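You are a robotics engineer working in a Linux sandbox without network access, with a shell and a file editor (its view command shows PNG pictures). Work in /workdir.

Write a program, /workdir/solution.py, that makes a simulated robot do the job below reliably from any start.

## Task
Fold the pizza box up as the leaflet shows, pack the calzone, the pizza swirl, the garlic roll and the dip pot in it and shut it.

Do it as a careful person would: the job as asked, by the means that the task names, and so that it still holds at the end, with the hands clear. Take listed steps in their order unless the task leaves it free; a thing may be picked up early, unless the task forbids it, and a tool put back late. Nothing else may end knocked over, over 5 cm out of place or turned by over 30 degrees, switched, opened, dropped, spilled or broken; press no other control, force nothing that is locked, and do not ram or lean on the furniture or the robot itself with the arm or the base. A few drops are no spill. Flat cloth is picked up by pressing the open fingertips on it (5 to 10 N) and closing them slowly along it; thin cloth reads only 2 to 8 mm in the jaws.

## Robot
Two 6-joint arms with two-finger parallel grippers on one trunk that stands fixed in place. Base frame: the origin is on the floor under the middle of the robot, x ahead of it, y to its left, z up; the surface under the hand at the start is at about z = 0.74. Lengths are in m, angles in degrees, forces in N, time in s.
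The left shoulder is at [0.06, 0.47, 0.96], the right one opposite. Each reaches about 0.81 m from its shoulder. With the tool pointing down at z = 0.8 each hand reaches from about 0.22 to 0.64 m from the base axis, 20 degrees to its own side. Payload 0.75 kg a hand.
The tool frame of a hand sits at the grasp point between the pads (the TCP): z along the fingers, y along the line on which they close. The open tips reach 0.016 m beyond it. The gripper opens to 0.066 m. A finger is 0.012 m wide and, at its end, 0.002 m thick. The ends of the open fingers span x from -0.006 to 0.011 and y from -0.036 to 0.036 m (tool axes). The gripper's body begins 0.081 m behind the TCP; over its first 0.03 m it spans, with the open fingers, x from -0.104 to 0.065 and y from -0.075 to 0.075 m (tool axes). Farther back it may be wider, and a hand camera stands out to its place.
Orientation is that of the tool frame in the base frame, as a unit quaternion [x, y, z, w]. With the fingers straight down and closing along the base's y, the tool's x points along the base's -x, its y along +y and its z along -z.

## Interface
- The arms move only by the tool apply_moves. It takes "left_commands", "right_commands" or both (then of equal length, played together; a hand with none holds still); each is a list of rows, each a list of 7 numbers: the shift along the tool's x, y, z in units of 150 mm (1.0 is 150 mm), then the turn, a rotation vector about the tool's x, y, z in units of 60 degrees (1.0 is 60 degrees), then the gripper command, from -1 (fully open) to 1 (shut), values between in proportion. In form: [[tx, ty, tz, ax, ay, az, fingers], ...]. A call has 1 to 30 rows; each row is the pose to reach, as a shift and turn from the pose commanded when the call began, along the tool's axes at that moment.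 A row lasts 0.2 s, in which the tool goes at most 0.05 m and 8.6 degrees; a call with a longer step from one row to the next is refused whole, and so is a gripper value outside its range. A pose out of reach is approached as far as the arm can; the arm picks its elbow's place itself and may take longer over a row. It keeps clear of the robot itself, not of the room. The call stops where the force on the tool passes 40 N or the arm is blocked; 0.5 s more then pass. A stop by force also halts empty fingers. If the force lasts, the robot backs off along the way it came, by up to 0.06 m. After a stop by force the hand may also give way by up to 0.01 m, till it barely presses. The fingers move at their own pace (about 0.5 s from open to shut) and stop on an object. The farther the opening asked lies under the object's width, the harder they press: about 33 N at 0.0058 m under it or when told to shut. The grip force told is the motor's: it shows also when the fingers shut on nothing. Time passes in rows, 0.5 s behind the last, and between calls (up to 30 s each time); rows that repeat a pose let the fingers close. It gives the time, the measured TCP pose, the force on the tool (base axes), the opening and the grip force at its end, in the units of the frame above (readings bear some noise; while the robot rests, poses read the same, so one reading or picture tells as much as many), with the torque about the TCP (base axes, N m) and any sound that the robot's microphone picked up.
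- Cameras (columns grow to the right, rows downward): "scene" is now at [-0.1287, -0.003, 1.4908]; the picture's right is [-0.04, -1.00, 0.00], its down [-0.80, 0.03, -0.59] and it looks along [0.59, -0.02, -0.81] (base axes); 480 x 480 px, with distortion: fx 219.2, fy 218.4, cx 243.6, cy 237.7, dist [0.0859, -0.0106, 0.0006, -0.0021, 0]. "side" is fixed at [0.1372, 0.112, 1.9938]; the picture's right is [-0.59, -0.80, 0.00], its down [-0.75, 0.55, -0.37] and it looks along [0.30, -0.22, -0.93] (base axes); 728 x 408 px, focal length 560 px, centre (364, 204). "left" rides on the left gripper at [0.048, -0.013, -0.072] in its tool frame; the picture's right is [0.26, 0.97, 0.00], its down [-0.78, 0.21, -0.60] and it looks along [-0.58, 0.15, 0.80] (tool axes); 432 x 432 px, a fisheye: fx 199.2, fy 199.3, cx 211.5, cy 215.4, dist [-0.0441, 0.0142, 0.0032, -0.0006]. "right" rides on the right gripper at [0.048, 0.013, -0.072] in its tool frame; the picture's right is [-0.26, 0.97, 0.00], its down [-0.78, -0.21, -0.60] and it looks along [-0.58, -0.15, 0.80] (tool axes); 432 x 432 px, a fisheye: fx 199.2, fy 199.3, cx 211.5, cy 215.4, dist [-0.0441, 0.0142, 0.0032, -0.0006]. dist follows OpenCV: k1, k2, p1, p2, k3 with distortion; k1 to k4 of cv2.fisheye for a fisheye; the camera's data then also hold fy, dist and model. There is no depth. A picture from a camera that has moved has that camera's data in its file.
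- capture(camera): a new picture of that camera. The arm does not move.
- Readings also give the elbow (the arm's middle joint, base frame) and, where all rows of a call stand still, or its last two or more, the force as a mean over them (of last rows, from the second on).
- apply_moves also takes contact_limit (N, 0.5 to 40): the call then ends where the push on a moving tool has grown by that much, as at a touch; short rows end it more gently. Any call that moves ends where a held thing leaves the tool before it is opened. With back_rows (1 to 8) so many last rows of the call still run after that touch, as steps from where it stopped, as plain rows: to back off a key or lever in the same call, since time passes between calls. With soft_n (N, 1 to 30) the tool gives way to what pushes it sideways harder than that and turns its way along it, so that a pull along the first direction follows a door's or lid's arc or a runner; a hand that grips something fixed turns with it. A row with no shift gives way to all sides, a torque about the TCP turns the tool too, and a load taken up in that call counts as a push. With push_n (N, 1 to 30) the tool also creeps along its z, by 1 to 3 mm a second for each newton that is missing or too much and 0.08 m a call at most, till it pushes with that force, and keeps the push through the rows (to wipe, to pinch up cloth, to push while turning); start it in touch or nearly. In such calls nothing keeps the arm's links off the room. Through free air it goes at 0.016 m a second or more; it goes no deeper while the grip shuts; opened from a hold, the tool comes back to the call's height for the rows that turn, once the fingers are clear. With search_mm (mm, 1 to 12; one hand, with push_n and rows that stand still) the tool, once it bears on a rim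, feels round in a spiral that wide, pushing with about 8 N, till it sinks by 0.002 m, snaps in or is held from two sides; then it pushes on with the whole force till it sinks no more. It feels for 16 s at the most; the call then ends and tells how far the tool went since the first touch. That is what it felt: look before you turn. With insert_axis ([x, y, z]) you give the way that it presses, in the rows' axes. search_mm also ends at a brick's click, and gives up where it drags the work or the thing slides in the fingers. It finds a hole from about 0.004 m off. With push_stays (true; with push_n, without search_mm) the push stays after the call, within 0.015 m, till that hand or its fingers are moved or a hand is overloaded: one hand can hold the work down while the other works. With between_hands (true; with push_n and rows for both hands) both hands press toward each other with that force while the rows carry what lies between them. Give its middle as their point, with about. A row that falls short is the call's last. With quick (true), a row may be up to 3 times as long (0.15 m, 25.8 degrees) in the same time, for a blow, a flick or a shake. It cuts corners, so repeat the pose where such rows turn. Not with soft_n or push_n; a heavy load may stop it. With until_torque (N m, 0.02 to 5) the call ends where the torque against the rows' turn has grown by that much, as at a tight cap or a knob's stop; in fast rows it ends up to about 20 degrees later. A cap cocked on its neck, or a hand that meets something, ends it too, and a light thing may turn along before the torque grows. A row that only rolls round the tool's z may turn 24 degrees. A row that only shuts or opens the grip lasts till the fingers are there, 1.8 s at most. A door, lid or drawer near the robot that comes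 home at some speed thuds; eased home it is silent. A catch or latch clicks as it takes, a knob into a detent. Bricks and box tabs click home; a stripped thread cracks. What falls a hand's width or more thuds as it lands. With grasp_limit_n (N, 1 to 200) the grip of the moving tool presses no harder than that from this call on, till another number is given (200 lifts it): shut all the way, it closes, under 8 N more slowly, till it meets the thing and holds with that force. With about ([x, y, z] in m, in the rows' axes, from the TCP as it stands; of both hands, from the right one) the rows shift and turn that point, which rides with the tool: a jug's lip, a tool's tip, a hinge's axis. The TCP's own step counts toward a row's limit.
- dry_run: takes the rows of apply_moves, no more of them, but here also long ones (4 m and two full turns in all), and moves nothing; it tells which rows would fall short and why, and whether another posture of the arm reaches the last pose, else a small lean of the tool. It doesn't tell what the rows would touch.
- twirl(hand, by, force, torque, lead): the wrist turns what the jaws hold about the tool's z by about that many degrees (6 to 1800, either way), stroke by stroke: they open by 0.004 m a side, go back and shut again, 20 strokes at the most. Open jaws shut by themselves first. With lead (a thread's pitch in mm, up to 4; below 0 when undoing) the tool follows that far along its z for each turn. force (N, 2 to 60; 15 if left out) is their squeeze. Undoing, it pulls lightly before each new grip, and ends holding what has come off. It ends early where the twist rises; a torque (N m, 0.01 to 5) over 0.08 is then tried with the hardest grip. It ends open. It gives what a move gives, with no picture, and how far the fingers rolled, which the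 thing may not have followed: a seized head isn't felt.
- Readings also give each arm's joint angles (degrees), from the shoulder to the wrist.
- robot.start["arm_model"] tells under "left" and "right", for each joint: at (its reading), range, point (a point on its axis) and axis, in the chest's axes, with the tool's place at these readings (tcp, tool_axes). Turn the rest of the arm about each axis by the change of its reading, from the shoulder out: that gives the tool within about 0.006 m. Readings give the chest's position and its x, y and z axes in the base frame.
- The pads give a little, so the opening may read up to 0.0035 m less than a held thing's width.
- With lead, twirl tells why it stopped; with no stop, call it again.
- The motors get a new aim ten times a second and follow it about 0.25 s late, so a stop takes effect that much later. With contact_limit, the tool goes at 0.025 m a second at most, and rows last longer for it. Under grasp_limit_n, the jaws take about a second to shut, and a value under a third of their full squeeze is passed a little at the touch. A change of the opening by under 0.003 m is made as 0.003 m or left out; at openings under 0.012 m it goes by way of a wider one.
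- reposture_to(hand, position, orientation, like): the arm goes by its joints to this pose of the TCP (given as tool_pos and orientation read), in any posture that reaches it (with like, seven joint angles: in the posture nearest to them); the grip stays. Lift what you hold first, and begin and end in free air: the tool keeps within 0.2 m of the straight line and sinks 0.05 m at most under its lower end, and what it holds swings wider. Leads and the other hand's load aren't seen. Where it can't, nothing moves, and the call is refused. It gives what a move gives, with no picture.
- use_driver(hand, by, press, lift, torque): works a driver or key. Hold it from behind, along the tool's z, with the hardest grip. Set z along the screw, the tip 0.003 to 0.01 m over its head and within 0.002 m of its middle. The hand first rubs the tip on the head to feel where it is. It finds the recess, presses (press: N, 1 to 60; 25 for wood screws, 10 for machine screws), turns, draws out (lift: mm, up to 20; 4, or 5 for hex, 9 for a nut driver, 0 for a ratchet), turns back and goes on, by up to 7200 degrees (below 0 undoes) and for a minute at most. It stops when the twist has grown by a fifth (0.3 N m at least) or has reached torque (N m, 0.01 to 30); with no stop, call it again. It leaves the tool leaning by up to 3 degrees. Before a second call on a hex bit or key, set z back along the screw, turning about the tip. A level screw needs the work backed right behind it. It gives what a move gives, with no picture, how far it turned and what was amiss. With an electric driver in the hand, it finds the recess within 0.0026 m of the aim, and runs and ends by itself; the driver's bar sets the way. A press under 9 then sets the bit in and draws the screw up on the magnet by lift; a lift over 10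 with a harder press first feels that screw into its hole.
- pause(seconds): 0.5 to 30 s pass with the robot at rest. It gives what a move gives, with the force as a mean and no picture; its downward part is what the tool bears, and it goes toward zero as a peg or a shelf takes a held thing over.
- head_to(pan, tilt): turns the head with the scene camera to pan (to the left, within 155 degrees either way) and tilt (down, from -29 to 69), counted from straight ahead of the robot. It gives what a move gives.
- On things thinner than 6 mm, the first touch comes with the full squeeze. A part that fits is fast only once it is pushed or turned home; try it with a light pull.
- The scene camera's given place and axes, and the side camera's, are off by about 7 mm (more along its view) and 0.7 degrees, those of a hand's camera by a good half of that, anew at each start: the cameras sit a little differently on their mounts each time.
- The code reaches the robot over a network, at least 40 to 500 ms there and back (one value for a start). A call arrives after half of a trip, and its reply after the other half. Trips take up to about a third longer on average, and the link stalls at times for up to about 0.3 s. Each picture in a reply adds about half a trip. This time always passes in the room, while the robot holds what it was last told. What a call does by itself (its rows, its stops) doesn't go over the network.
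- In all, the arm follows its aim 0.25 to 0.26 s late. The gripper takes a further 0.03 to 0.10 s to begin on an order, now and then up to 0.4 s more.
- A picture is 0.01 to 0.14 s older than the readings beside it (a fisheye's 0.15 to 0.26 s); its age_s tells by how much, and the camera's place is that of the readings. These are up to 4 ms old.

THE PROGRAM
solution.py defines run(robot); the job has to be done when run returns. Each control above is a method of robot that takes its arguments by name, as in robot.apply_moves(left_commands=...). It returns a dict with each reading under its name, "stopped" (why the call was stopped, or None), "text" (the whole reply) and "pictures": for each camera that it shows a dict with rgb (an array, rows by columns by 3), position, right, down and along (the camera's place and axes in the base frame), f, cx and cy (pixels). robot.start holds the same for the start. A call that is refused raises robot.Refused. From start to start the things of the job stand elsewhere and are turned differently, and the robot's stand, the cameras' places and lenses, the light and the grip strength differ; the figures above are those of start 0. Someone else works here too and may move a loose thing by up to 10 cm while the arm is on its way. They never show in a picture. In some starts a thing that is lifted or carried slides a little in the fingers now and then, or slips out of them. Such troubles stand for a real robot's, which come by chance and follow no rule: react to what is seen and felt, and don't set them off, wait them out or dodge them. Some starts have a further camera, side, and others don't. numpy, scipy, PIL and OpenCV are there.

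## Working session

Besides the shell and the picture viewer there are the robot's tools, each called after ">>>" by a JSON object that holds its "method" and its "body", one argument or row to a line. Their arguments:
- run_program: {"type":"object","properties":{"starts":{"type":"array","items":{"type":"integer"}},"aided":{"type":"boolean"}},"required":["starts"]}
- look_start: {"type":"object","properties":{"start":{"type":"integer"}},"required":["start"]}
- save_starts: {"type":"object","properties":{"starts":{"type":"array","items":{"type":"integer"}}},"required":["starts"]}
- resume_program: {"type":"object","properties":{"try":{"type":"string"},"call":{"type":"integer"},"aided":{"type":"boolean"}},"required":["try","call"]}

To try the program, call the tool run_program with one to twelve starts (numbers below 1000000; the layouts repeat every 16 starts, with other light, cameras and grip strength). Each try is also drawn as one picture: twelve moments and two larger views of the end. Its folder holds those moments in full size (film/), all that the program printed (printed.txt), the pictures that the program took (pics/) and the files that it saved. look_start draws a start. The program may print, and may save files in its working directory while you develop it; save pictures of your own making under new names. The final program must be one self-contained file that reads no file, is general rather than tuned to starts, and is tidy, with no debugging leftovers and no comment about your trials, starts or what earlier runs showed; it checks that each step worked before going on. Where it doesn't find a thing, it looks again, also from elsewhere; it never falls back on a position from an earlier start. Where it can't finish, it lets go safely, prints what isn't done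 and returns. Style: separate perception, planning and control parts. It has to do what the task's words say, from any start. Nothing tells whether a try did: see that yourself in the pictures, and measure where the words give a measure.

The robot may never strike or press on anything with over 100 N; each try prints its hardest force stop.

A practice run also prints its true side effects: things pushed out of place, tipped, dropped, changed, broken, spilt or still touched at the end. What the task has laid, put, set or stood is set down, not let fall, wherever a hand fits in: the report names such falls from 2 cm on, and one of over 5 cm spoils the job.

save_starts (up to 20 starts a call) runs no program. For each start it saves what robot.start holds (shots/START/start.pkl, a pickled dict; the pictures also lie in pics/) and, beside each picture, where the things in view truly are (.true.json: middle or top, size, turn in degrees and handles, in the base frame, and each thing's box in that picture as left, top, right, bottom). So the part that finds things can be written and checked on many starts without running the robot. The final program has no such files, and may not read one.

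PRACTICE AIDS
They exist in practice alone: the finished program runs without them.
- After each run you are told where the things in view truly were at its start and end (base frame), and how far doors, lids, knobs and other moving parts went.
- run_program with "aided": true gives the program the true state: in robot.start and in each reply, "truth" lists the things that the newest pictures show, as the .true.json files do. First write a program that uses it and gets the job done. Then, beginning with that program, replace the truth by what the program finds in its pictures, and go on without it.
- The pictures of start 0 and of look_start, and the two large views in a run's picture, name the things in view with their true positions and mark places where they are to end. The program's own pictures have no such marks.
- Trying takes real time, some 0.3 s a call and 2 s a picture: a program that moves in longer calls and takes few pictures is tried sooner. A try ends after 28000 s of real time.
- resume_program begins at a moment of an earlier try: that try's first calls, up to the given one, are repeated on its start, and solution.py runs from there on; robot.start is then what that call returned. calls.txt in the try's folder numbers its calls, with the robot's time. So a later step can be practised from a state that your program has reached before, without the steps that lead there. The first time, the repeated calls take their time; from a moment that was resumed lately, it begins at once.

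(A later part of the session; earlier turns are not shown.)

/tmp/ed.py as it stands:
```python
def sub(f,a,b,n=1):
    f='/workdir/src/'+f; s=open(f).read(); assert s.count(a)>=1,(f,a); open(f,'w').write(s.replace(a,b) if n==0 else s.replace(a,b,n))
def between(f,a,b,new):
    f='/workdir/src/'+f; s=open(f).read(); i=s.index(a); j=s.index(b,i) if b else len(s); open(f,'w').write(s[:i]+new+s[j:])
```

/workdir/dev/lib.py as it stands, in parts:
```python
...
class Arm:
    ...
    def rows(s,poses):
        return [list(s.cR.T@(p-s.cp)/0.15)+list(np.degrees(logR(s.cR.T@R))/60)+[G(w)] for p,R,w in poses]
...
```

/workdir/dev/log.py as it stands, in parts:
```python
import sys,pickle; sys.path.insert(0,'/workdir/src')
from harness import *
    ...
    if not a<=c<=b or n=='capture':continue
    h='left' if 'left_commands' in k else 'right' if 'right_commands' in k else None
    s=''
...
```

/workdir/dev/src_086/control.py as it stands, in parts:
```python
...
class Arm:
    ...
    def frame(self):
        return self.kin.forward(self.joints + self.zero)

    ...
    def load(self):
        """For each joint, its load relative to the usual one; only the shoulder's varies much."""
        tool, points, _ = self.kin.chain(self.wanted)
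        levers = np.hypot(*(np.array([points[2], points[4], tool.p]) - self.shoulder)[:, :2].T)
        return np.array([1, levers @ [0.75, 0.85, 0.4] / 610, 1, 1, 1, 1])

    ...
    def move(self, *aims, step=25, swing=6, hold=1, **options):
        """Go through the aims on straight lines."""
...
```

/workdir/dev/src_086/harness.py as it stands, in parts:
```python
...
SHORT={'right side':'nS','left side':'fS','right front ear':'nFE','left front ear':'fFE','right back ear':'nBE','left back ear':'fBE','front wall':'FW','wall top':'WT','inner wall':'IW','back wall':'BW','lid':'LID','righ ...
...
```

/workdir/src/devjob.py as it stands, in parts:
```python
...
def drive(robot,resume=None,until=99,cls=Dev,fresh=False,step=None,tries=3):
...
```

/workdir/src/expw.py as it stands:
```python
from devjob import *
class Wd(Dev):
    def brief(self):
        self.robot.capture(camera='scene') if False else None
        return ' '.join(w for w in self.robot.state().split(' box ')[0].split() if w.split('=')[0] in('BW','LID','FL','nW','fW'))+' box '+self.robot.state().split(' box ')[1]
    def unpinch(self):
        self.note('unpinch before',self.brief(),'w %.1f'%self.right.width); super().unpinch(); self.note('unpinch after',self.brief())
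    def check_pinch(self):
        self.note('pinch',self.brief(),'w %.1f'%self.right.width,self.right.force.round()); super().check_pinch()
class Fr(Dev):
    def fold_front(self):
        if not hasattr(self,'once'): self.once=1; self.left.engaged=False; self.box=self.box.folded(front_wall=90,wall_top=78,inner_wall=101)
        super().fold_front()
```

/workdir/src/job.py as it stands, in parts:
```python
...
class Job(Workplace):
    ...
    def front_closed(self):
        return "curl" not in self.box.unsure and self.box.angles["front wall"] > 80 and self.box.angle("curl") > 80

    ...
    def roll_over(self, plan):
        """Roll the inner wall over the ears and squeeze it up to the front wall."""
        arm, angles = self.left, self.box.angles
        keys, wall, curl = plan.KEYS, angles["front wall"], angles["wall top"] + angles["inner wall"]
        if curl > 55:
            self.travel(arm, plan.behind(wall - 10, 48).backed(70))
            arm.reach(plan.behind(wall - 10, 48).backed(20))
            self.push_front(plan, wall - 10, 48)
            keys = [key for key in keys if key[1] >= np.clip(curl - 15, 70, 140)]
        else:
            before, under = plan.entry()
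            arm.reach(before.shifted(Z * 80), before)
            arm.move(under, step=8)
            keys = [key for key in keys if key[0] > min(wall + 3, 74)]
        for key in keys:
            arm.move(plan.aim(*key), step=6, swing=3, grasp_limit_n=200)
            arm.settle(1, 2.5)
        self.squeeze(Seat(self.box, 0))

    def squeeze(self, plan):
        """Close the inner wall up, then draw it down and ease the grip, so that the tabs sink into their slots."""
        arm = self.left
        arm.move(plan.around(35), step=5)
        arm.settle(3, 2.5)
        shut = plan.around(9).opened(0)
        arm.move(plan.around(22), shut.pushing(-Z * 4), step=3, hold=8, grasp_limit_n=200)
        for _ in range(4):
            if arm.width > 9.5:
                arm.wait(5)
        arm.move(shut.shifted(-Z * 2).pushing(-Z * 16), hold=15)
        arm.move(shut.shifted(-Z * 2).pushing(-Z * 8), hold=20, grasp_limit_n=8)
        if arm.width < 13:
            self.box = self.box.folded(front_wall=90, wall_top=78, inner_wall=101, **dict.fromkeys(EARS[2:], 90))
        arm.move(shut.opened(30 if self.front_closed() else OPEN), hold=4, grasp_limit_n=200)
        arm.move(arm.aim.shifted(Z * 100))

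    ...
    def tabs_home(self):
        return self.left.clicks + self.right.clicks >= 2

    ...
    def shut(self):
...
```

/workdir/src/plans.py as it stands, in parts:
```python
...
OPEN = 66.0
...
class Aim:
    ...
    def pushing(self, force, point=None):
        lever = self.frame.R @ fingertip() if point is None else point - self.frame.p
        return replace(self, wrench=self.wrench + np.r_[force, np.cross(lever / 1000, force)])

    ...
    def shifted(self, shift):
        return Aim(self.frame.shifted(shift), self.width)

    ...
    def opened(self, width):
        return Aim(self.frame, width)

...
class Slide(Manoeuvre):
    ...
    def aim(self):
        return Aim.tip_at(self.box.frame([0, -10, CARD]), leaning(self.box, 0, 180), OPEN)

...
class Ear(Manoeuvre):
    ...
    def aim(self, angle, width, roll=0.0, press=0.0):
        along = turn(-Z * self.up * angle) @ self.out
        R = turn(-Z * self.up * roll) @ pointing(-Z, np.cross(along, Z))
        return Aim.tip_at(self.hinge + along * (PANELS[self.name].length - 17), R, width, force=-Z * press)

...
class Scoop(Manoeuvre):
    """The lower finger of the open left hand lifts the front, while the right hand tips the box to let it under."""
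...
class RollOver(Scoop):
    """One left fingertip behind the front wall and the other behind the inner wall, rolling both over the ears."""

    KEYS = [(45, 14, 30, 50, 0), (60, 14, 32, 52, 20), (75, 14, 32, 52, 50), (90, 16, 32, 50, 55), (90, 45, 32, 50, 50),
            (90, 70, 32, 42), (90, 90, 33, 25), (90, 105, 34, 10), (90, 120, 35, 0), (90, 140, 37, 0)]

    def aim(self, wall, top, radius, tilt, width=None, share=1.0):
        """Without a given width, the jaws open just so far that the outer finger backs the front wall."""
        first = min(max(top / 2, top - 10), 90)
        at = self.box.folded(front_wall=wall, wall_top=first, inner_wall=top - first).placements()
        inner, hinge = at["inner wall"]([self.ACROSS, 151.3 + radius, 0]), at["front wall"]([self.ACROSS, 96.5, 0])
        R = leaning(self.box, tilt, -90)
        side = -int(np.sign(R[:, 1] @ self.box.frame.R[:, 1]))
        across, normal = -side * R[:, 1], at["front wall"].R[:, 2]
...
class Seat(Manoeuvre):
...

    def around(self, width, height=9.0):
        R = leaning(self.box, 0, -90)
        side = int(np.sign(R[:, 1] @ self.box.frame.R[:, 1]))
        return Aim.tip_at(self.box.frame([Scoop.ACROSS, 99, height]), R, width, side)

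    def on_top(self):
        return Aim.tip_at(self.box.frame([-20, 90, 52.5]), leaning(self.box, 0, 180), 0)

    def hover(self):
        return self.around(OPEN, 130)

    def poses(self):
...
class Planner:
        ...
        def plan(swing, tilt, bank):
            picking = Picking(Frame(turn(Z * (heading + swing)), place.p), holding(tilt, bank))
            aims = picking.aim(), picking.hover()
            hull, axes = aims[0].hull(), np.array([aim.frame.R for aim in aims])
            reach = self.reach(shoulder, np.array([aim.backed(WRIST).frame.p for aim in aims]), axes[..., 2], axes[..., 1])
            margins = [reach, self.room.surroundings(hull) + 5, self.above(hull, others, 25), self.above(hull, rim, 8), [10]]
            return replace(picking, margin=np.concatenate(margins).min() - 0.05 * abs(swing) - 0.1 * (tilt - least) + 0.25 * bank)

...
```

```bash
cd /workdir; python - <<'E'
exec(open('/tmp/ed.py').read())
sub('plans.py','''        return self.around(OPEN, 130)
''','''        return self.on_top().shifted(Z * 90).opened(OPEN)
''')
sub('plans.py','''    def around(self, width, height=9.0):''','''    def around(self, width):''')
sub('plans.py','self.box.frame([Scoop.ACROSS, 99, height])','self.box.frame([Scoop.ACROSS, 99, 9])')
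E
grep -n "around(" src/plans.py src/job.py | cut -c1-150
```

```text
src/plans.py:300:        left = [*entry, *[self.aim(*key) for key in self.KEYS[::2]], Seat(self.box, 0).around(10)]
src/plans.py:310:    def around(self, width):
src/job.py:218:        def around(angle, inner=0.0, outer=0.0):
src/job.py:223:        wide, shut = around(angle, 10, 10 + 0.4 * max(0, 90 - angle)), around(angle).opened(0)
src/job.py:227:        arm.move(around(angle, 5, 5), shut, shut, shut, around(90 + lean).opened(0), step=5, hold=2, grasp_limit_n=200)
src/job.py:448:        arm.move(plan.around(35), step=5)
src/job.py:450:        shut = plan.around(9).opened(0)
src/job.py:451:        arm.move(plan.around(22), shut.pushing(-Z * 4), step=3, hold=8, grasp_limit_n=200)
```

>>> {"method": "resume_program", "body": {
  "try": "089_start96",
  "call": 634,
  "aided": true
}}

```text
start 96: the program ran to its end; ended at 1680 s after 272 calls; force stops 0; side effects: none; picture: runs/090_start96/film.png
truly, at the start (base frame, m): pizza box middle [0.423, -0.202, 0.741], turned -170.0 degrees; calzone middle [0.406, 0.088, 0.762], turned -84.0 degrees; pizza box inside top [0.424, -0.204, 0.743], turned -170.0 degrees; pizza swirl middle [0.486, 0.088, 0.76], turned -50.0 degrees; garlic roll middle [0.566, 0.088, 0.762], turned -90.0 degrees; dip pot middle [0.644, 0.089, 0.762], turned -80.0 degrees; folded class t-shirt middle [0.526, 0.273, 0.791], turned -90.0 degrees; folded class t-shirt middle [0.528, 0.28, 0.771], turned -89.0 degrees; cooling board middle [0.526, 0.088, 0.745], turned -90.0 degrees; folded class t-shirt middle [0.516, 0.274, 0.75], turned -91.0 degrees; pizza box inner wall middle [0.394, -0.03, 0.741], turned to 0.0 degrees (shut 90.0, open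 0.0); pizza box wall top middle [0.399, -0.056, 0.741], turned to -0.0 degrees (shut 90.0, open 0.0); pizza box right front ear middle [0.289, -0.101, 0.741], turned to -0.0 degrees (shut 90.0, open 0.0); pizza box right side middle [0.309, -0.221, 0.741], turned to 0.0 degrees (shut 90.0, open 0.0); pizza box front wall middle [0.403, -0.083, 0.741], turned to -0.0 degrees (shut 90.0, open 0.0); pizza box left front ear middle [0.517, -0.062, 0.741], turned to -0.0 degrees (shut 90.0, open 0.0)
truly, at the end (base frame, m): pizza box middle [0.343, -0.132, 0.741], turned -169.0 degrees; calzone middle [0.406, 0.088, 0.762], turned -84.0 degrees; pizza box inside top [0.343, -0.133, 0.743], turned -169.0 degrees; pizza swirl middle [0.486, 0.088, 0.76], turned -50.0 degrees; garlic roll middle [0.566, 0.088, 0.762], turned -90.0 degrees; dip pot middle [0.644, 0.089, 0.762], turned -80.0 degrees; pizza box lid flap middle [0.41, -0.472, 0.742], turned to 0.1 degrees (shut 90.0, open 0.0); pizza box right lid wing middle [0.285, -0.387, 0.742], turned to 0.2 degrees (shut 90.0, open 0.0); pizza box lid middle [0.388, -0.363, 0.742], turned to -0.0 degrees (shut 90.0, open 0.0); pizza box left lid wing middle [0.493, -0.346, 0.742], turned to 0.1 degrees (shut 90.0, open 0.0); pizza box right back ear middle [0.299, -0.237, 0.765], turned to 86.4 degrees (shut 90.0, open 0.0); pizza box back wall middle [0.366, -0.25, 0.742], turned to 0.0 degrees (shut 90.0, open 0.0); folded class t-shirt middle [0.526, 0.273, 0.791], turned -90.0 degrees; folded class t-shirt middle [0.528, 0.28, 0.771], turned -89.0 degrees; pizza box left back ear middle [0.425, -0.213, 0.766], turned to 83.7 degrees (shut 90.0, open 0.0); folded class t-shirt middle [0.516, 0.274, 0.75], turned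 -91.0 degrees
truly, parts that move: pizza box inner wall turns from 90 (shut) to 0 (open) degrees: 0 at the start, 0 to 130.2 on the way, 78 at the end; pizza box wall top turns from 90 (shut) to 0 (open) degrees: -0 at the start, -0.1 to 71.4 on the way, 33.7 at the end; pizza box right front ear turns from 90 (shut) to 0 (open) degrees: -0 at the start, -67.2 to 162.4 on the way, 89.5 at the end; pizza box right side turns from 90 (shut) to 0 (open) degrees: 0 at the start, 0 to 158.8 on the way, 91.9 at the end; pizza box front wall turns from 90 (shut) to 0 (open) degrees: -0 at the start, -1.1 to 91.3 on the way, 52.6 at the end; pizza box left front ear turns from 90 (shut) to 0 (open) degrees: -0 at the start, -28.6 to 162 on the way, 88.6 at the end; pizza box right back ear turns from 90 (shut) to 0 (open) degrees: 0 at the start, -67.7 to 164.2 on the way, 86.4 at the end; pizza box back wall turns from 90 (shut) to 0 (open) degrees: -0 at the start, -2.2 to 7.8 on the way, 0 at the end
FAIL lock the front wall 906 the box is not where it was inspect
906 t1679 END lock the front wall  | IW=78 WT=34 nFE=90 nS=92 FW=53 fFE=89 nBE=86 fS=89 fBE=84 box 343 -132 741 yaw 11 tilt 0
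wall 238
```

```bash
cd /workdir; cut -c1-170 runs/090_start96/detail.txt
```

```text
634 t1139 station Seat [ 346. -126.   10.] -> [ 393. -133.    8.]
638 t1147 look 1 at [ 346.  -126.    10.1] moved [0.  0.  0.1] err [ 0.  -1.2 -0.4] 
654 t1167 look 1 at [ 394.  -134.     8.8] moved [ 1.  -1.   0.8] err [  0.4 -12.4  -0.6] 
667 t1189 look 2 at [ 391.  -133.     9.1] moved [-3.4 13.4  0.9] err [-0.3 -2.5 -0.3] FW 48(-3) WT 40(+12) IW 65(-13) 
670 t1197 look 1 at [ 391.  -133.     9.1] moved [0.3 2.5 0.3] err [-0.7 -2.2 -0.3] 
683 t1215 look 1 at [ 343. -137.    9.] moved [-3.  3.  1.] err [ 5.  -5.   0.7] 
703 STOP stopped in row 2 (left hand): the held thing left the tool; the commanded pose is now the measured one
726 t1307 look 2 at [ 345.  -137.     9.8] moved [-3.   5.   0.1] err [ 0.5 -2.  -0.3] FW 52(-4) WT 39(+19) IW 75(-17) BAD
729 t1315 look 1 at [ 345.  -137.     9.8] moved [-0.5  2.   0.3] err [-1.3 -1.5 -0.8] 
743 t1335 look 1 at [ 344. -137.   10.] moved [0.3 1.5 1. ] err [ 3.7 -5.1 -2.2] 
760 STOP stopped in row 3 (left hand): the held thing left the tool; the commanded pose is now the measured one
784 t1425 look 2 at [ 344.  -136.     9.7] moved [-3.7  6.1  1.9] err [ 1.9 -2.5 -0.3] FW 53(-3) WT 35(+17) IW 77(-25) BAD
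787 t1433 look 1 at [ 344.  -136.     9.7] moved [-1.9  2.5  0.3] err [-0.7 -2.6 -0.3] 
800 t1451 look 1 at [ 344. -136.   10.] moved [0.7 2.6 0.6] err [-0.5 -2.  -0.1] 
819 STOP stopped in row 3 (left hand): the held thing left the tool; the commanded pose is now the measured one
843 t1545 look 2 at [ 344.  -133.    10.7] moved [0.5 5.  0.8] err [ 1.4 -2.8 -0.5] FW 52(-4) WT 30(+22) IW 77(-25) BAD
846 t1553 look 1 at [ 344.  -133.    10.7] moved [-1.4  2.8  0.5] err [-1.1 -2.4 -0.6] 
860 t1572 look 1 at [ 344. -134.   11.] moved [1.1 1.4 0.9] err [ 4.3 -2.6 -1.7] 
906 t1679 FAIL lock the front wall the box is not where it was ['fold_front', 'fold_front', 'inspect'] IW=78 WT=34 nFE=90 nS=92 FW=53 fFE=89 nBE=86 fS=89 fBE=84 box 343 -
```

```bash
cd /workdir; python - <<'E'
import pickle
for run in('090_start96','089_start142'):
    log=pickle.load(open(f'/workdir/runs/{run}/log.pkl','rb')); print(run,[c for c,n,k,r in log if 'click' in str(r.get('heard'))])
E
python dev/log.py 090_start96 684 720 FW,WT,IW,nFE,fFE | cut -c1-120; grep "done turn in the far front\|done lock" runs/089_start142/detail.txt
```

```text
090_start96 []
089_start142 [630]
684 l11 268,13,112 F2,-2,4 w66/0 c-1,5,-16 IW=65 nFE=90 WT=40 FW=48 fFE=89 box=343,-137,744,y9,t3 
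685 l4 274,-24,78 F-2,7,4 w66/0 c-4,1,-13 
686 l2 271,-22,71 F-1,-0,3 w66/0 c-7,5,-17 
687 l2 269,-23,70 F1,0,2 w66/0 c-5,6,-16 
688 l5 275,-38,61 F-4,8,4 w66/0 c-3,1,-12 FW=50 
689 l2 272,-37,57 F-3,4,3 w66/0 c-5,3,-14 FW=51 
690 l3 275,-43,66 F0,2,-6 w66/0 c-1,-4,5 FW=63 
691 l2 275,-44,67 F-2,5,2 w66/0 c-4,-1,-8 FW=64 
692 l3 277,-51,71 F-4,11,3 w66/0 c-3,-2,-9 FW=78 box=344,-138,744,y9,t3 
693 l2 277,-53,71 F-4,11,5 w66/0 c-5,-2,-10 FW=79 
694 l3 280,-61,72 F-5,15,6 w66/0 c-3,-4,-8 FW=90 fFE=90 box=344,-139,745,y9,t3 
695 l2 280,-62,72 F-6,18,9 w66/0 c-8,-7,-8 box=345,-140,745,y9,t3 
696 l11 283,-60,54 F-5,14,3 w45/0 c-7,-1,-13 FW=86 fFE=91 
697 l2 283,-63,54 F-3,15,3 w46/1 c-11,-4,-12 FW=90 
698 l7 284,-64,51 F-7,17,2 w43/1 c-7,-1,-13 IW=72 WT=44 FW=87 
699 l2 284,-66,51 F-4,12,2 w43/1 c-10,-4,-10 IW=71 WT=43 FW=89 
700 l5 285,-68,48 F-8,23,4 w40/2 c-7,1,-14 IW=76 WT=47 FW=90 
701 l2 285,-68,48 F5,-6,-4 w41/3 c-10,-5,0 
702 l3 285,-66,48 F6,-11,7 w35/5 c-8,-3,-10 IW=80 WT=48 box=346,-140,745,y9,t3 
703 l2 286,-66,35 F4,-9,1 w32/3 c0,0,0 IW=91 nFE=94 WT=53 fFE=92 box=347,-142,745,y9,t3 STOP
704 l1 285,-65,29 F4,-3,6 w32/2 c-12,0,-13 IW=93 WT=57 
705 l4 277,-65,17 F-4,12,4 w35/0 c-4,0,-8 IW=95 nFE=90 WT=55 FW=87 fFE=89 box=346,-142,744,y9,t2 
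706 l2 278,-67,19 F5,-17,-8 w35/2 c8,-3,13 IW=92 WT=54 FW=86 box=346,-141,744,y9,t2 
707 l2 279,-67,20 F7,-20,-3 w35/3 c11,-2,17 WT=53 box=347,-142,744,y8,t2 
708 l2 280,-67,24 F7,-22,-10 w36/4 c12,-2,18 WT=52 box=348,-142,747,y8,t3 
709 l14 275,-59,21 F4,-16,-5 w27/30 c9,7,2 IW=124 WT=28 FW=89 fFE=90 box=344,-135,748,y9,t3 
710 pause5 box=345,-134,749,y10,t3 
711 pause5 
712 pause5 IW=125 
713 pause5 IW=126 box=345,-133,749,y10,t3 
714 l16 274,-58,17 F2,-13,12 w26/28 c4,20,-27 IW=124 WT=29 box=344,-134,743,y10,t1 
715 l21 274,-58,17 F2,-13,6 w27/8 c6,15,-18 
716 l5 277,-52,20 F5,-15,-5 w66/1 c7,-1,8 IW=98 WT=43 FW=85 fFE=89 box=347,-140,742,y9,t0 
717 l5 281,-51,119 F-1,1,-6 w66/0 c4,-4,13 IW=75 nFE=89 WT=39 FW=53 fFE=88 box=345,-137,742,y10,t1 
718 r5 266,-213,46 F1,2,-4 w24/0 c-7,-2,-8 FW=52 box=345,-137,742,y10,t0 
719 r4 271,-231,108 F2,2,-6 w24/0 c-4,1,-5 
720 l17 330,494,290 F7,0,2 w66/0 c-3,-1,6 
524 t1050 done turn in the far front ear
634 t1259 done lock the front wall
```

```bash
cd /workdir; python dev/log.py 089_start142 598 632 FW,WT,IW,nFE,fFE | cut -c1-120; python - <<'E'
import pickle,glob,sys
sys.path.insert(0,'/workdir/src')
from devjob import *
for r in sorted(glob.glob('/workdir/runs/08[459]*')):
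    try: log=pickle.load(open(r+'/log.pkl','rb'))
    except: continue
    S={}; out=None
    for i,(c,n,k,rep) in enumerate(log):
        for t in rep.get('truth') or []:
            if 'now' in t: S[SHORT.get(t['name'].replace('pizza box ',''))]=t['now']
        if 'left_commands' in k and len(k['left_commands'])==14 and k.get('grasp_limit_n')==200 and S.get('WT',0)>20 and out is None:
            out='%d before WT %.0f IW %.0f FW %.0f w%.0f z%.0f | after WT %.0f IW %.0f w%.0f'%(c,P['WT'],P['IW'],P['FW'],1000*prev['left_grip_width'],1000*prev['left_tool_pos'][2]-740,S['WT'],S['IW'],1000*rep['left_grip_width']); c0=c
        P=dict(S); prev=rep
    if out: print(r.split('/')[-1],out,[c-c0 for c,n,k,x in log if 'click' in str(x.get('heard'))])
E
```

```text
598 r2 299,-147,51 F2,4,-1 w2/33 c-1,-5,-2 nFE=90 FW=47 IW=1 WT=1 fFE=89 box=386,-81,743,y3,t1 
599 r4 299,-148,47 F1,2,9 w2/33 c-3,-10,-10 box=386,-82,741,y3,t0 
600 l13 325,51,165 F-6,6,1 w66/0 c1,-4,1 
601 pause0.5 
603 l8 333,106,85 F-2,1,4 w0/26 c0,1,-2 
604 l2 330,105,84 F2,-1,4 w0/26 c-6,1,-4 
605 l2 328,107,82 F-1,0,-2 w0/25 c-2,0,2 
606 l5 333,79,83 F-5,6,4 w0/26 c-2,-3,0 FW=48 
607 l5 331,54,97 F-4,6,4 w20/0 c-4,-5,2 FW=71 IW=2 WT=2 
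608 l2 328,55,95 F2,-1,-0 w20/0 c-3,1,0 FW=70 
609 l4 330,43,90 F-5,7,3 w50/0 c-4,-4,1 FW=84 IW=3 WT=3 
610 l2 328,44,88 F4,-5,-5 w50/0 c-2,0,6 FW=82 
611 l5 331,24,87 F-5,8,4 w56/0 c-6,-5,0 FW=91 IW=10 WT=12 fFE=90 
612 l5 332,8,78 F-5,10,6 w50/0 c-7,-4,-2 nFE=93 IW=13 WT=34 fFE=93 
613 l2 332,7,79 F-5,7,0 w50/0 c-3,-4,6 nFE=94 IW=12 WT=35 fFE=94 
614 l4 330,0,66 F-5,8,6 w50/0 c-6,-2,-4 WT=59 box=386,-83,741,y3,t0 
615 l2 330,1,67 F6,-4,-4 w50/0 c-7,-3,6 IW=10 
616 l7 329,2,57 F-4,7,5 w45/1 c-5,1,-5 WT=82 
617 l2 329,2,59 F4,-6,-1 w45/0 c-5,-2,6 IW=9 WT=81 
618 l7 329,0,57 F-5,10,6 w42/0 c-4,0,-5 IW=13 WT=93 
619 l2 329,0,56 F4,-7,0 w42/0 c-4,-2,7 IW=11 
620 l5 328,-1,54 F-6,11,7 w39/0 c-4,1,-6 IW=19 WT=97 
621 l2 329,-2,54 F6,-10,3 w39/1 c-4,-2,4 
622 l3 329,2,44 F-4,6,9 w31/3 c-5,2,-10 nFE=93 IW=40 WT=98 fFE=93 box=387,-83,741,y3,t0 
623 l2 329,1,39 F-3,6,4 w33/1 c-7,0,-5 nFE=92 FW=90 IW=45 WT=97 fFE=92 box=387,-84,741,y3,t0 
624 l4 327,0,28 F-5,9,5 w36/0 c-5,1,-4 IW=51 WT=98 
625 l2 327,-1,26 F5,-8,-5 w36/2 c-1,-1,11 nFE=91 IW=50 WT=97 
626 l2 325,0,28 F4,-9,-8 w35/3 c5,-2,16 nFE=90 FW=88 IW=52 fFE=90 box=386,-83,742,y3,t0 
627 l2 326,0,28 F-1,-2,-7 w35/3 c6,-5,17 box=386,-83,742,y3,t1 
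628 l14 328,11,30 F5,-10,0 w8/27 c-1,2,5 FW=90 IW=109 WT=71 box=388,-85,741,y3,t0 
629 l16 328,11,30 F-2,3,20 w8/28 c-8,13,-24 IW=106 WT=75 
630 l21 328,11,25 F2,-5,10 w9/8 c-5,9,-12 IW=100 WT=80 
631 l5 328,14,27 F6,-9,-5 w30/0 c0,-2,12 IW=99 
632 l5 328,14,128 F0,0,-4 w30/0 c-1,-2,15 
084_start64 641 before WT 98 IW 50 FW 91 w35 z23 | after WT 71 IW 110 w8 [2]
084_start66 674 before WT 98 IW 48 FW 91 w36 z27 | after WT 78 IW 91 w17 [3]
084_start67 582 before WT 98 IW 52 FW 90 w33 z28 | after WT 71 IW 109 w8 [15]
084_start69 636 before WT 97 IW 49 FW 90 w35 z29 | after WT 71 IW 110 w8 [15]
084_start72 654 before WT 97 IW 52 FW 90 w35 z28 | after WT 74 IW 106 w8 [2]
084_start76 536 before WT 97 IW 51 FW 89 w36 z27 | after WT 71 IW 109 w9 [1]
084_start77 578 before WT 97 IW 50 FW 90 w34 z29 | after WT 75 IW 105 w8 [2]
084_start78 696 before WT 98 IW 50 FW 90 w34 z30 | after WT 74 IW 97 w15 [2]
085_start74 598 before WT 98 IW 52 FW 88 w33 z27 | after WT 71 IW 109 w8 [2]
085_start79 579 before WT 94 IW 50 FW 88 w34 z38 | after WT 72 IW 101 w12 [3]
085_start81 562 before WT 97 IW 51 FW 90 w36 z28 | after WT 70 IW 110 w8 [1]
085_start83 578 before WT 97 IW 49 FW 90 w36 z31 | after WT 71 IW 103 w12 [3]
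085_start84 534 before WT 96 IW 51 FW 88 w36 z23 | after WT 71 IW 109 w8 [1]
085_start86 572 before WT 97 IW 50 FW 90 w34 z24 | after WT 71 IW 110 w9 [15]
085_start87 557 before WT 97 IW 52 FW 88 w35 z26 | after WT 71 IW 109 w8 [2]
085_start89 577 before WT 98 IW 48 FW 90 w34 z27 | after WT 70 IW 110 w8 [2]
085_start91 607 before WT 98 IW 49 FW 90 w36 z23 | after WT 71 IW 109 w8 [2]
089_start131 578 before WT 98 IW 51 FW 90 w34 z29 | after WT 71 IW 109 w8 [2]
089_start134 617 before WT 97 IW 50 FW 90 w35 z25 | after WT 84 IW 80 w19 [5]
089_start136 616 before WT 98 IW 52 FW 91 w33 z28 | after WT 71 IW 110 w8 [2]
089_start138 627 before WT 96 IW 46 FW 88 w35 z34 | after WT 81 IW 86 w16 [17]
089_start141 634 before WT 98 IW 50 FW 91 w35 z26 | after WT 70 IW 110 w8 [15]
089_start142 628 before WT 97 IW 52 FW 88 w35 z29 | after WT 71 IW 109 w8 [2]
089_start143 590 before WT 98 IW 52 FW 90 w35 z29 | after WT 71 IW 110 w8 [14]
089_start96 628 before WT 69 IW 78 FW 87 w35 z26 | after WT 69 IW 111 w8 []
```

```bash
cd /workdir; cat > /tmp/ro.py <<'E'
import pickle,glob,sys
sys.path.insert(0,'/workdir/src')
from devjob import *
for r in sorted(g for a in sys.argv[1:] for g in glob.glob('/workdir/runs/'+a+'*')):
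    try: log=pickle.load(open(r+'/log.pkl','rb'))
    except: continue
    S={}; rows=[]; on=False; y0=None
    for i,(c,n,k,rep) in enumerate(log):
        for t in rep.get('truth') or []:
            if 'now' in t: S[SHORT.get(t['name'].replace('pizza box ',''))]=t['now']
            if t['name']=='pizza box': B=t
        if 'left_commands' in k and k.get('grasp_limit_n')==200 and S.get('FW',0)>55:
            if len(k['left_commands'])==14: break
            if y0 is None: y0=B['centre'][1]; tilt=B['tilt']; c0=c; side=(S['nS'],S['fS'])
            F=rep['left_ft_force']
            if S['FW']>87: rows.append('%d,%d:%2.0f/%2.0f e%d y%d'%(F[1],F[2],S['WT'],S['IW'],S['nFE'],round(1000*(B['centre'][1]-y0))))
    if rows: print(r.split('/')[-1].replace('start',''),'t%.0f s%.0f'%(tilt,side[0]),' | '.join(rows[-6:-1]))
E
python /tmp/ro.py 084 085 089 090
```

```text
084_64 t1 s90 11,5:32/13 e92 y-1 | 9,7:57/12 e92 y-1 | 9,5:80/10 e92 y-1 | 12,4:96/10 e92 y-1 | 16,5:98/16 e92 y-1
084_66 t0 s90 11,5:35/13 e94 y0 | 9,6:60/12 e95 y-1 | 10,5:83/11 e95 y-1 | 11,5:95/12 e94 y-1 | 13,7:98/19 e93 y-1
084_67 t0 s89 10,5:81/11 e92 y-1 | 11,5:92/13 e93 y-1 | 14,6:97/19 e93 y-1 | -5,0:97/41 e92 y-2 | 6,0:97/45 e91 y-2
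084_69 t0 s90 10,6:30/13 e92 y0 | 10,6:54/13 e92 y0 | 8,5:77/12 e92 y0 | 12,5:94/11 e92 y0 | 13,6:98/17 e93 y0
084_72 t0 s90 10,5:30/13 e92 y0 | 10,6:56/13 e92 y0 | 8,5:77/11 e92 y0 | 12,4:95/11 e92 y0 | 16,6:98/15 e93 y0
084_76 t2 s92 10,6:33/13 e97 y0 | 10,7:61/12 e98 y0 | 10,5:87/11 e95 y0 | 14,5:97/12 e92 y0 | 17,6:98/21 e92 y0
084_77 t0 s90 9,5:28/13 e93 y0 | 7,6:52/13 e93 y0 | 5,6:75/12 e93 y0 | 9,6:91/12 e93 y0 | 10,6:97/15 e92 y0
084_78 t0 s90 7,6:63/12 e93 y-1 | 6,6:85/10 e93 y0 | 9,6:96/13 e93 y0 | 10,7:98/21 e93 y0 | 4,0:97/44 e92 y-1
085_74 t0 s90 12,6:30/13 e-69 y0 | 11,6:57/13 e-71 y-1 | 10,5:80/11 e-68 y-1 | 14,4:96/11 e-65 y-1 | -3,6:98/16 e-67 y-1
085_79 t0 s90 12,7:27/12 e96 y0 | 8,7:55/12 e100 y0 | 8,5:81/10 e94 y0 | 11,5:93/13 e94 y0 | 14,6:98/20 e93 y0
085_81 t0 s90 12,6:31/12 e93 y-1 | 9,6:57/12 e96 y-1 | 9,6:82/10 e94 y-1 | 13,6:96/12 e93 y-1 | 15,7:98/21 e92 y-1
085_83 t0 s89 11,6:30/13 e92 y-1 | 9,7:56/13 e92 y-1 | 8,5:79/11 e92 y-1 | 11,4:92/12 e92 y-1 | 13,7:98/16 e91 y-1
085_84 t0 s90 11,8:35/13 e91 y0 | 11,7:61/12 e92 y0 | 10,5:84/11 e92 y0 | 12,5:95/13 e92 y0 | 15,6:98/19 e91 y0
085_86 t0 s90 11,5:29/12 e93 y0 | 10,6:54/12 e95 y-1 | 7,6:78/11 e94 y-1 | 13,5:92/12 e94 y-1 | 13,6:97/16 e93 y-1
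085_87 t0 s89 10,5:36/13 e90 y0 | 11,7:58/12 e92 y0 | 10,5:85/11 e92 y0 | 14,6:95/12 e92 y0 | 15,6:98/20 e91 y0
085_89 t0 s90 8,7:59/12 e93 y0 | 7,5:77/11 e94 y0 | 10,5:94/11 e94 y0 | 12,8:98/17 e93 y0 | -8,0:97/42 e92 y-1
085_91 t0 s90 11,5:31/13 e92 y-1 | 8,6:55/12 e94 y-1 | 9,6:78/11 e94 y-1 | 12,5:92/10 e94 y-1 | 13,6:96/16 e93 y-1
089_131 t0 s89 10,6:36/13 e92 y0 | 10,6:64/12 e92 y0 | 11,6:88/10 e93 y0 | 12,5:93/14 e93 y0 | 14,6:98/21 e93 y0
089_134 t0 s90 10,6:28/13 e93 y0 | 9,6:54/13 e100 y0 | 8,6:78/12 e94 y0 | 11,7:94/12 e94 y0 | 14,7:98/16 e93 y0
089_136 t0 s90 9,6:29/13 e92 y0 | 9,5:53/12 e94 y0 | 8,4:76/12 e94 y0 | 11,6:93/11 e93 y0 | 15,6:97/17 e93 y0
089_138 t0 s90 10,6:29/13 e93 y0 | 9,7:52/12 e94 y0 | 9,6:77/11 e94 y0 | 12,7:91/11 e94 y0 | 13,6:96/16 e93 y0
089_141 t0 s89 10,6:33/13 e94 y0 | 8,5:58/13 e96 y0 | 9,5:80/11 e96 y0 | 12,6:88/15 e95 y0 | 14,7:91/24 e94 y-1
089_142 t0 s90 10,5:34/13 e92 y0 | 8,5:59/12 e93 y-1 | 7,5:82/10 e93 y-1 | 9,5:93/13 e93 y-1 | 10,6:97/19 e93 y-1
089_143 t0 s90 11,5:31/13 e92 y0 | 9,5:55/12 e92 y0 | 10,5:77/11 e92 y0 | 13,4:92/11 e92 y0 | 16,6:98/17 e91 y0
089_96 t3 s92 7,8:34/13 e100 y0 | 16,12:52/12 e111 y-1 | 13,6:67/26 e102 y-2 | 11,6:71/39 e94 y-1 | 21,7:71/49 e94 y-1
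090_96 t3 s92 16,2:44/72 e90 y0 | 22,3:47/76 e90 y0
```

```bash
cd /workdir; python - <<'E'
exec(open('/tmp/ed.py').read())
sub('plans.py','''(90, 45, 32, 50, 50),
            (90, 70, 32, 42), (90, 90, 33, 25), (90, 105, 34, 10), (90, 120, 35, 0), (90, 140, 37, 0)]
''','''(90, 45, 32, 50, 58),
            (90, 70, 32, 42, 56), (90, 90, 33, 25), (90, 105, 34, 10), (90, 120, 35, 0), (90, 140, 37, 0)]
    AGAIN = [(90, 70, 20, 42), (90, 100, 14, 35), (90, 125, 12, 30), (90, 150, 12, 25)]
''')
sub('job.py','''            keys = [key for key in keys if key[1] >= np.clip(curl - 15, 70, 140)]
''','''            for key in plan.AGAIN:
                arm.move(plan.aim(*key).pushing(-Z * 12 * (key[1] > 90)), step=6, swing=3, hold=3, grasp_limit_n=200)
            keys = keys[-2:]
''')
between('job.py','''        arm.move(shut.shifted(-Z * 2).pushing(-Z * 16), hold=15)''','''        if arm.width < 13:''','''        for rise in (0, 10, 14):
            if rise:
                arm.move(shut.opened(arm.width + 7), hold=3, grasp_limit_n=200)
                arm.move(arm.aim.shifted(Z * rise), shut.shifted(Z * rise), step=5, hold=5)
            arm.move(shut.shifted(Z * (rise - 2)).pushing(-Z * (16 + rise / 2)), hold=15)
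            arm.move(shut.shifted(Z * (rise - 2)).pushing(-Z * (8 + rise / 2)), hold=20, grasp_limit_n=8)
            if self.tabs_home():
                break
''')
sub('job.py','''        arm.move(shut.opened(30 if self.front_closed() else OPEN), hold=4, grasp_limit_n=200)''','''        arm.move(arm.aim.opened(30 if self.front_closed() else OPEN), hold=4, grasp_limit_n=200)''')
E
cat > solution.py <<'E'
import sys; sys.path.insert(0,'/workdir/src')
from expw import *
def run(robot): drive(robot,resume='089_start96/ck_7.pkl',until=8,cls=Fr,tries=1,fresh=634)
E
```

```text
(no output)
```

>>> {"method": "resume_program", "body": {
  "try": "089_start96",
  "call": 634,
  "aided": true
}}

```text
start 96: the program ran to its end; ended at 1231 s after 57 calls; force stops 0; side effects: none; picture: runs/091_start96/film.png
truly, at the start (base frame, m): pizza box middle [0.423, -0.202, 0.741], turned -170.0 degrees; calzone middle [0.406, 0.088, 0.762], turned -84.0 degrees; pizza box inside top [0.424, -0.204, 0.743], turned -170.0 degrees; pizza swirl middle [0.486, 0.088, 0.76], turned -50.0 degrees; garlic roll middle [0.566, 0.088, 0.762], turned -90.0 degrees; dip pot middle [0.644, 0.089, 0.762], turned -80.0 degrees; folded class t-shirt middle [0.526, 0.273, 0.791], turned -90.0 degrees; folded class t-shirt middle [0.528, 0.28, 0.771], turned -89.0 degrees; cooling board middle [0.526, 0.088, 0.745], turned -90.0 degrees; folded class t-shirt middle [0.516, 0.274, 0.75], turned -91.0 degrees; pizza box inner wall middle [0.394, -0.03, 0.741], turned to 0.0 degrees (shut 90.0, open 0.0); pizza box wall top middle [0.399, -0.056, 0.741], turned to -0.0 degrees (shut 90.0, open 0.0); pizza box right front ear middle [0.289, -0.101, 0.741], turned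 to -0.0 degrees (shut 90.0, open 0.0); pizza box right side middle [0.309, -0.221, 0.741], turned to 0.0 degrees (shut 90.0, open 0.0); pizza box front wall middle [0.403, -0.083, 0.741], turned to -0.0 degrees (shut 90.0, open 0.0); pizza box left front ear middle [0.517, -0.062, 0.741], turned to -0.0 degrees (shut 90.0, open 0.0)
truly, at the end (base frame, m): pizza box middle [0.346, -0.138, 0.742], turned -171.0 degrees; calzone middle [0.406, 0.088, 0.762], turned -84.0 degrees; pizza box inside top [0.347, -0.14, 0.743], turned -171.0 degrees; pizza swirl middle [0.486, 0.088, 0.76], turned -50.0 degrees; garlic roll middle [0.566, 0.088, 0.762], turned -90.0 degrees; dip pot middle [0.644, 0.089, 0.762], turned -80.0 degrees; pizza box lid flap middle [0.4, -0.482, 0.742], turned to 0.1 degrees (shut 90.0, open 0.0); pizza box right lid wing middle [0.279, -0.391, 0.742], turned to 0.2 degrees (shut 90.0, open 0.0); pizza box lid middle [0.383, -0.372, 0.741], turned to 0.0 degrees (shut 90.0, open 0.0); pizza box left lid wing middle [0.488, -0.359, 0.742], turned to 0.1 degrees (shut 90.0, open 0.0); pizza box right back ear middle [0.298, -0.242, 0.765], turned to 86.4 degrees (shut 90.0, open 0.0); pizza box back wall middle [0.365, -0.258, 0.742], turned to -0.0 degrees (shut 90.0, open 0.0); folded class t-shirt middle [0.526, 0.273, 0.791], turned -90.0 degrees; pizza box left back ear middle [0.425, -0.223, 0.766], turned to 83.7 degrees (shut 90.0, open 0.0); folded class t-shirt middle [0.528, 0.28, 0.771], turned -89.0 degrees; folded class t-shirt middle [0.516, 0.274, 0.75], turned -91.0 degrees
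truly, parts that move: pizza box inner wall turns from 90 (shut) to 0 (open) degrees: 0 at the start, 0 to 76.9 on the way, 65.3 at the end; pizza box wall top turns from 90 (shut) to 0 (open) degrees: -0 at the start, -0 to 40.1 on the way, 40 at the end; pizza box right front ear turns from 90 (shut) to 0 (open) degrees: -0 at the start, -0 to 89.6 on the way, 89.6 at the end; pizza box right side turns from 90 (shut) to 0 (open) degrees: 0 at the start, 0 to 92 on the way, 91.9 at the end; pizza box front wall turns from 90 (shut) to 0 (open) degrees: -0 at the start, -0 to 51.9 on the way, 47.6 at the end; pizza box left front ear turns from 90 (shut) to 0 (open) degrees: -0 at the start, -0 to 89 on the way, 89 at the end; pizza box right back ear turns from 90 (shut) to 0 (open) degrees: 86.4 at the start, 86.4 to 86.4 on the way, 86.4 at the end; pizza box back wall turns from 90 (shut) to 0 (open) degrees: 0.1 at the start, -0.8 to 0.3 on the way, -0 at the end
FAIL lock the front wall 691 the box is not where it was approach
691 t1230 END lock the front wall  | IW=65 WT=40 nFE=90 nS=92 FW=48 fFE=89 nBE=86 fS=89 fBE=84 box 346 -138 742 yaw 9 tilt 0
wall 37
```

```bash
cd /workdir; cut -c1-150 runs/091_start96/detail.txt; python dev/log.py 091_start96 692 728 FW,WT,IW,nFE,fFE | cut -c1-120
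```

```text
634 t1139 station Seat [ 346. -126.   10.] -> [ 393. -133.    8.]
638 t1147 look 1 at [ 346.  -126.    10.1] moved [0.  0.  0.1] err [-0.  -1.2 -0.4] 
654 t1167 look 1 at [ 393.  -131.     8.8] moved [0.  2.  0.8] err [  0.6 -12.2  -0.6] 
667 t1188 look 2 at [ 390.  -130.     9.5] moved [-3.6 13.2  1.3] err [-0.7 -2.2 -0.5] FW 48(-2) WT 40(+11) IW 65(-14) BAD
670 t1196 look 1 at [ 390.  -130.     9.5] moved [0.7 2.2 0.5] err [-0.8 -2.5 -0.6] 
691 t1230 FAIL lock the front wall the box is not where it was ['fold_front', 'fold_front', 'approach'] IW=65 WT=40 nFE=90 nS=92 FW=48 fFE=89 nBE=86 f
```

```bash
cd /workdir; cat solution.py; ls src dev; ls runs | tail -20; wc -l src/*.py
```

```text
import sys; sys.path.insert(0,'/workdir/src')
from expw import *
def run(robot): drive(robot,resume='089_start96/ck_7.pkl',until=8,cls=Fr,tries=1,fresh=634)
dev:
__pycache__
build.py
camlib.py
data.py
evalfood.py
evaltrack.py
flatfit.py
fooddata.py
hh.py
kin.py
lagdata.py
lev.py
lev2.py
lev3.py
lev4.py
lib.py
lib0.py
log.py
mock.py
model.py
mont.py
showfood.py
showtrack.py
solution_086.py
src_086
strokes.py
tips.py
tq.py

src:
__pycache__
aided.py
box.py
calib.py
control.py
devjob.py
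exp.py
exp2.py
exp3.py
expw.py
food.py
geometry.py
harness.py
job.py
plans.py
room.py
vision.py
086_start106
086_start107
086_start108
086_start109
086_start111
086_start122
086_start96
086_start98
087_start83
088_start83
089_start131
089_start134
089_start136
089_start138
089_start141
089_start142
089_start143
089_start96
090_start96
091_start96
    13 src/aided.py
   118 src/box.py
    79 src/calib.py
   247 src/control.py
    68 src/devjob.py
    22 src/exp.py
    38 src/exp2.py
    37 src/exp3.py
    13 src/expw.py
   116 src/food.py
   140 src/geometry.py
    39 src/harness.py
   751 src/job.py
   626 src/plans.py
   114 src/room.py
   307 src/vision.py
  2728 total
```

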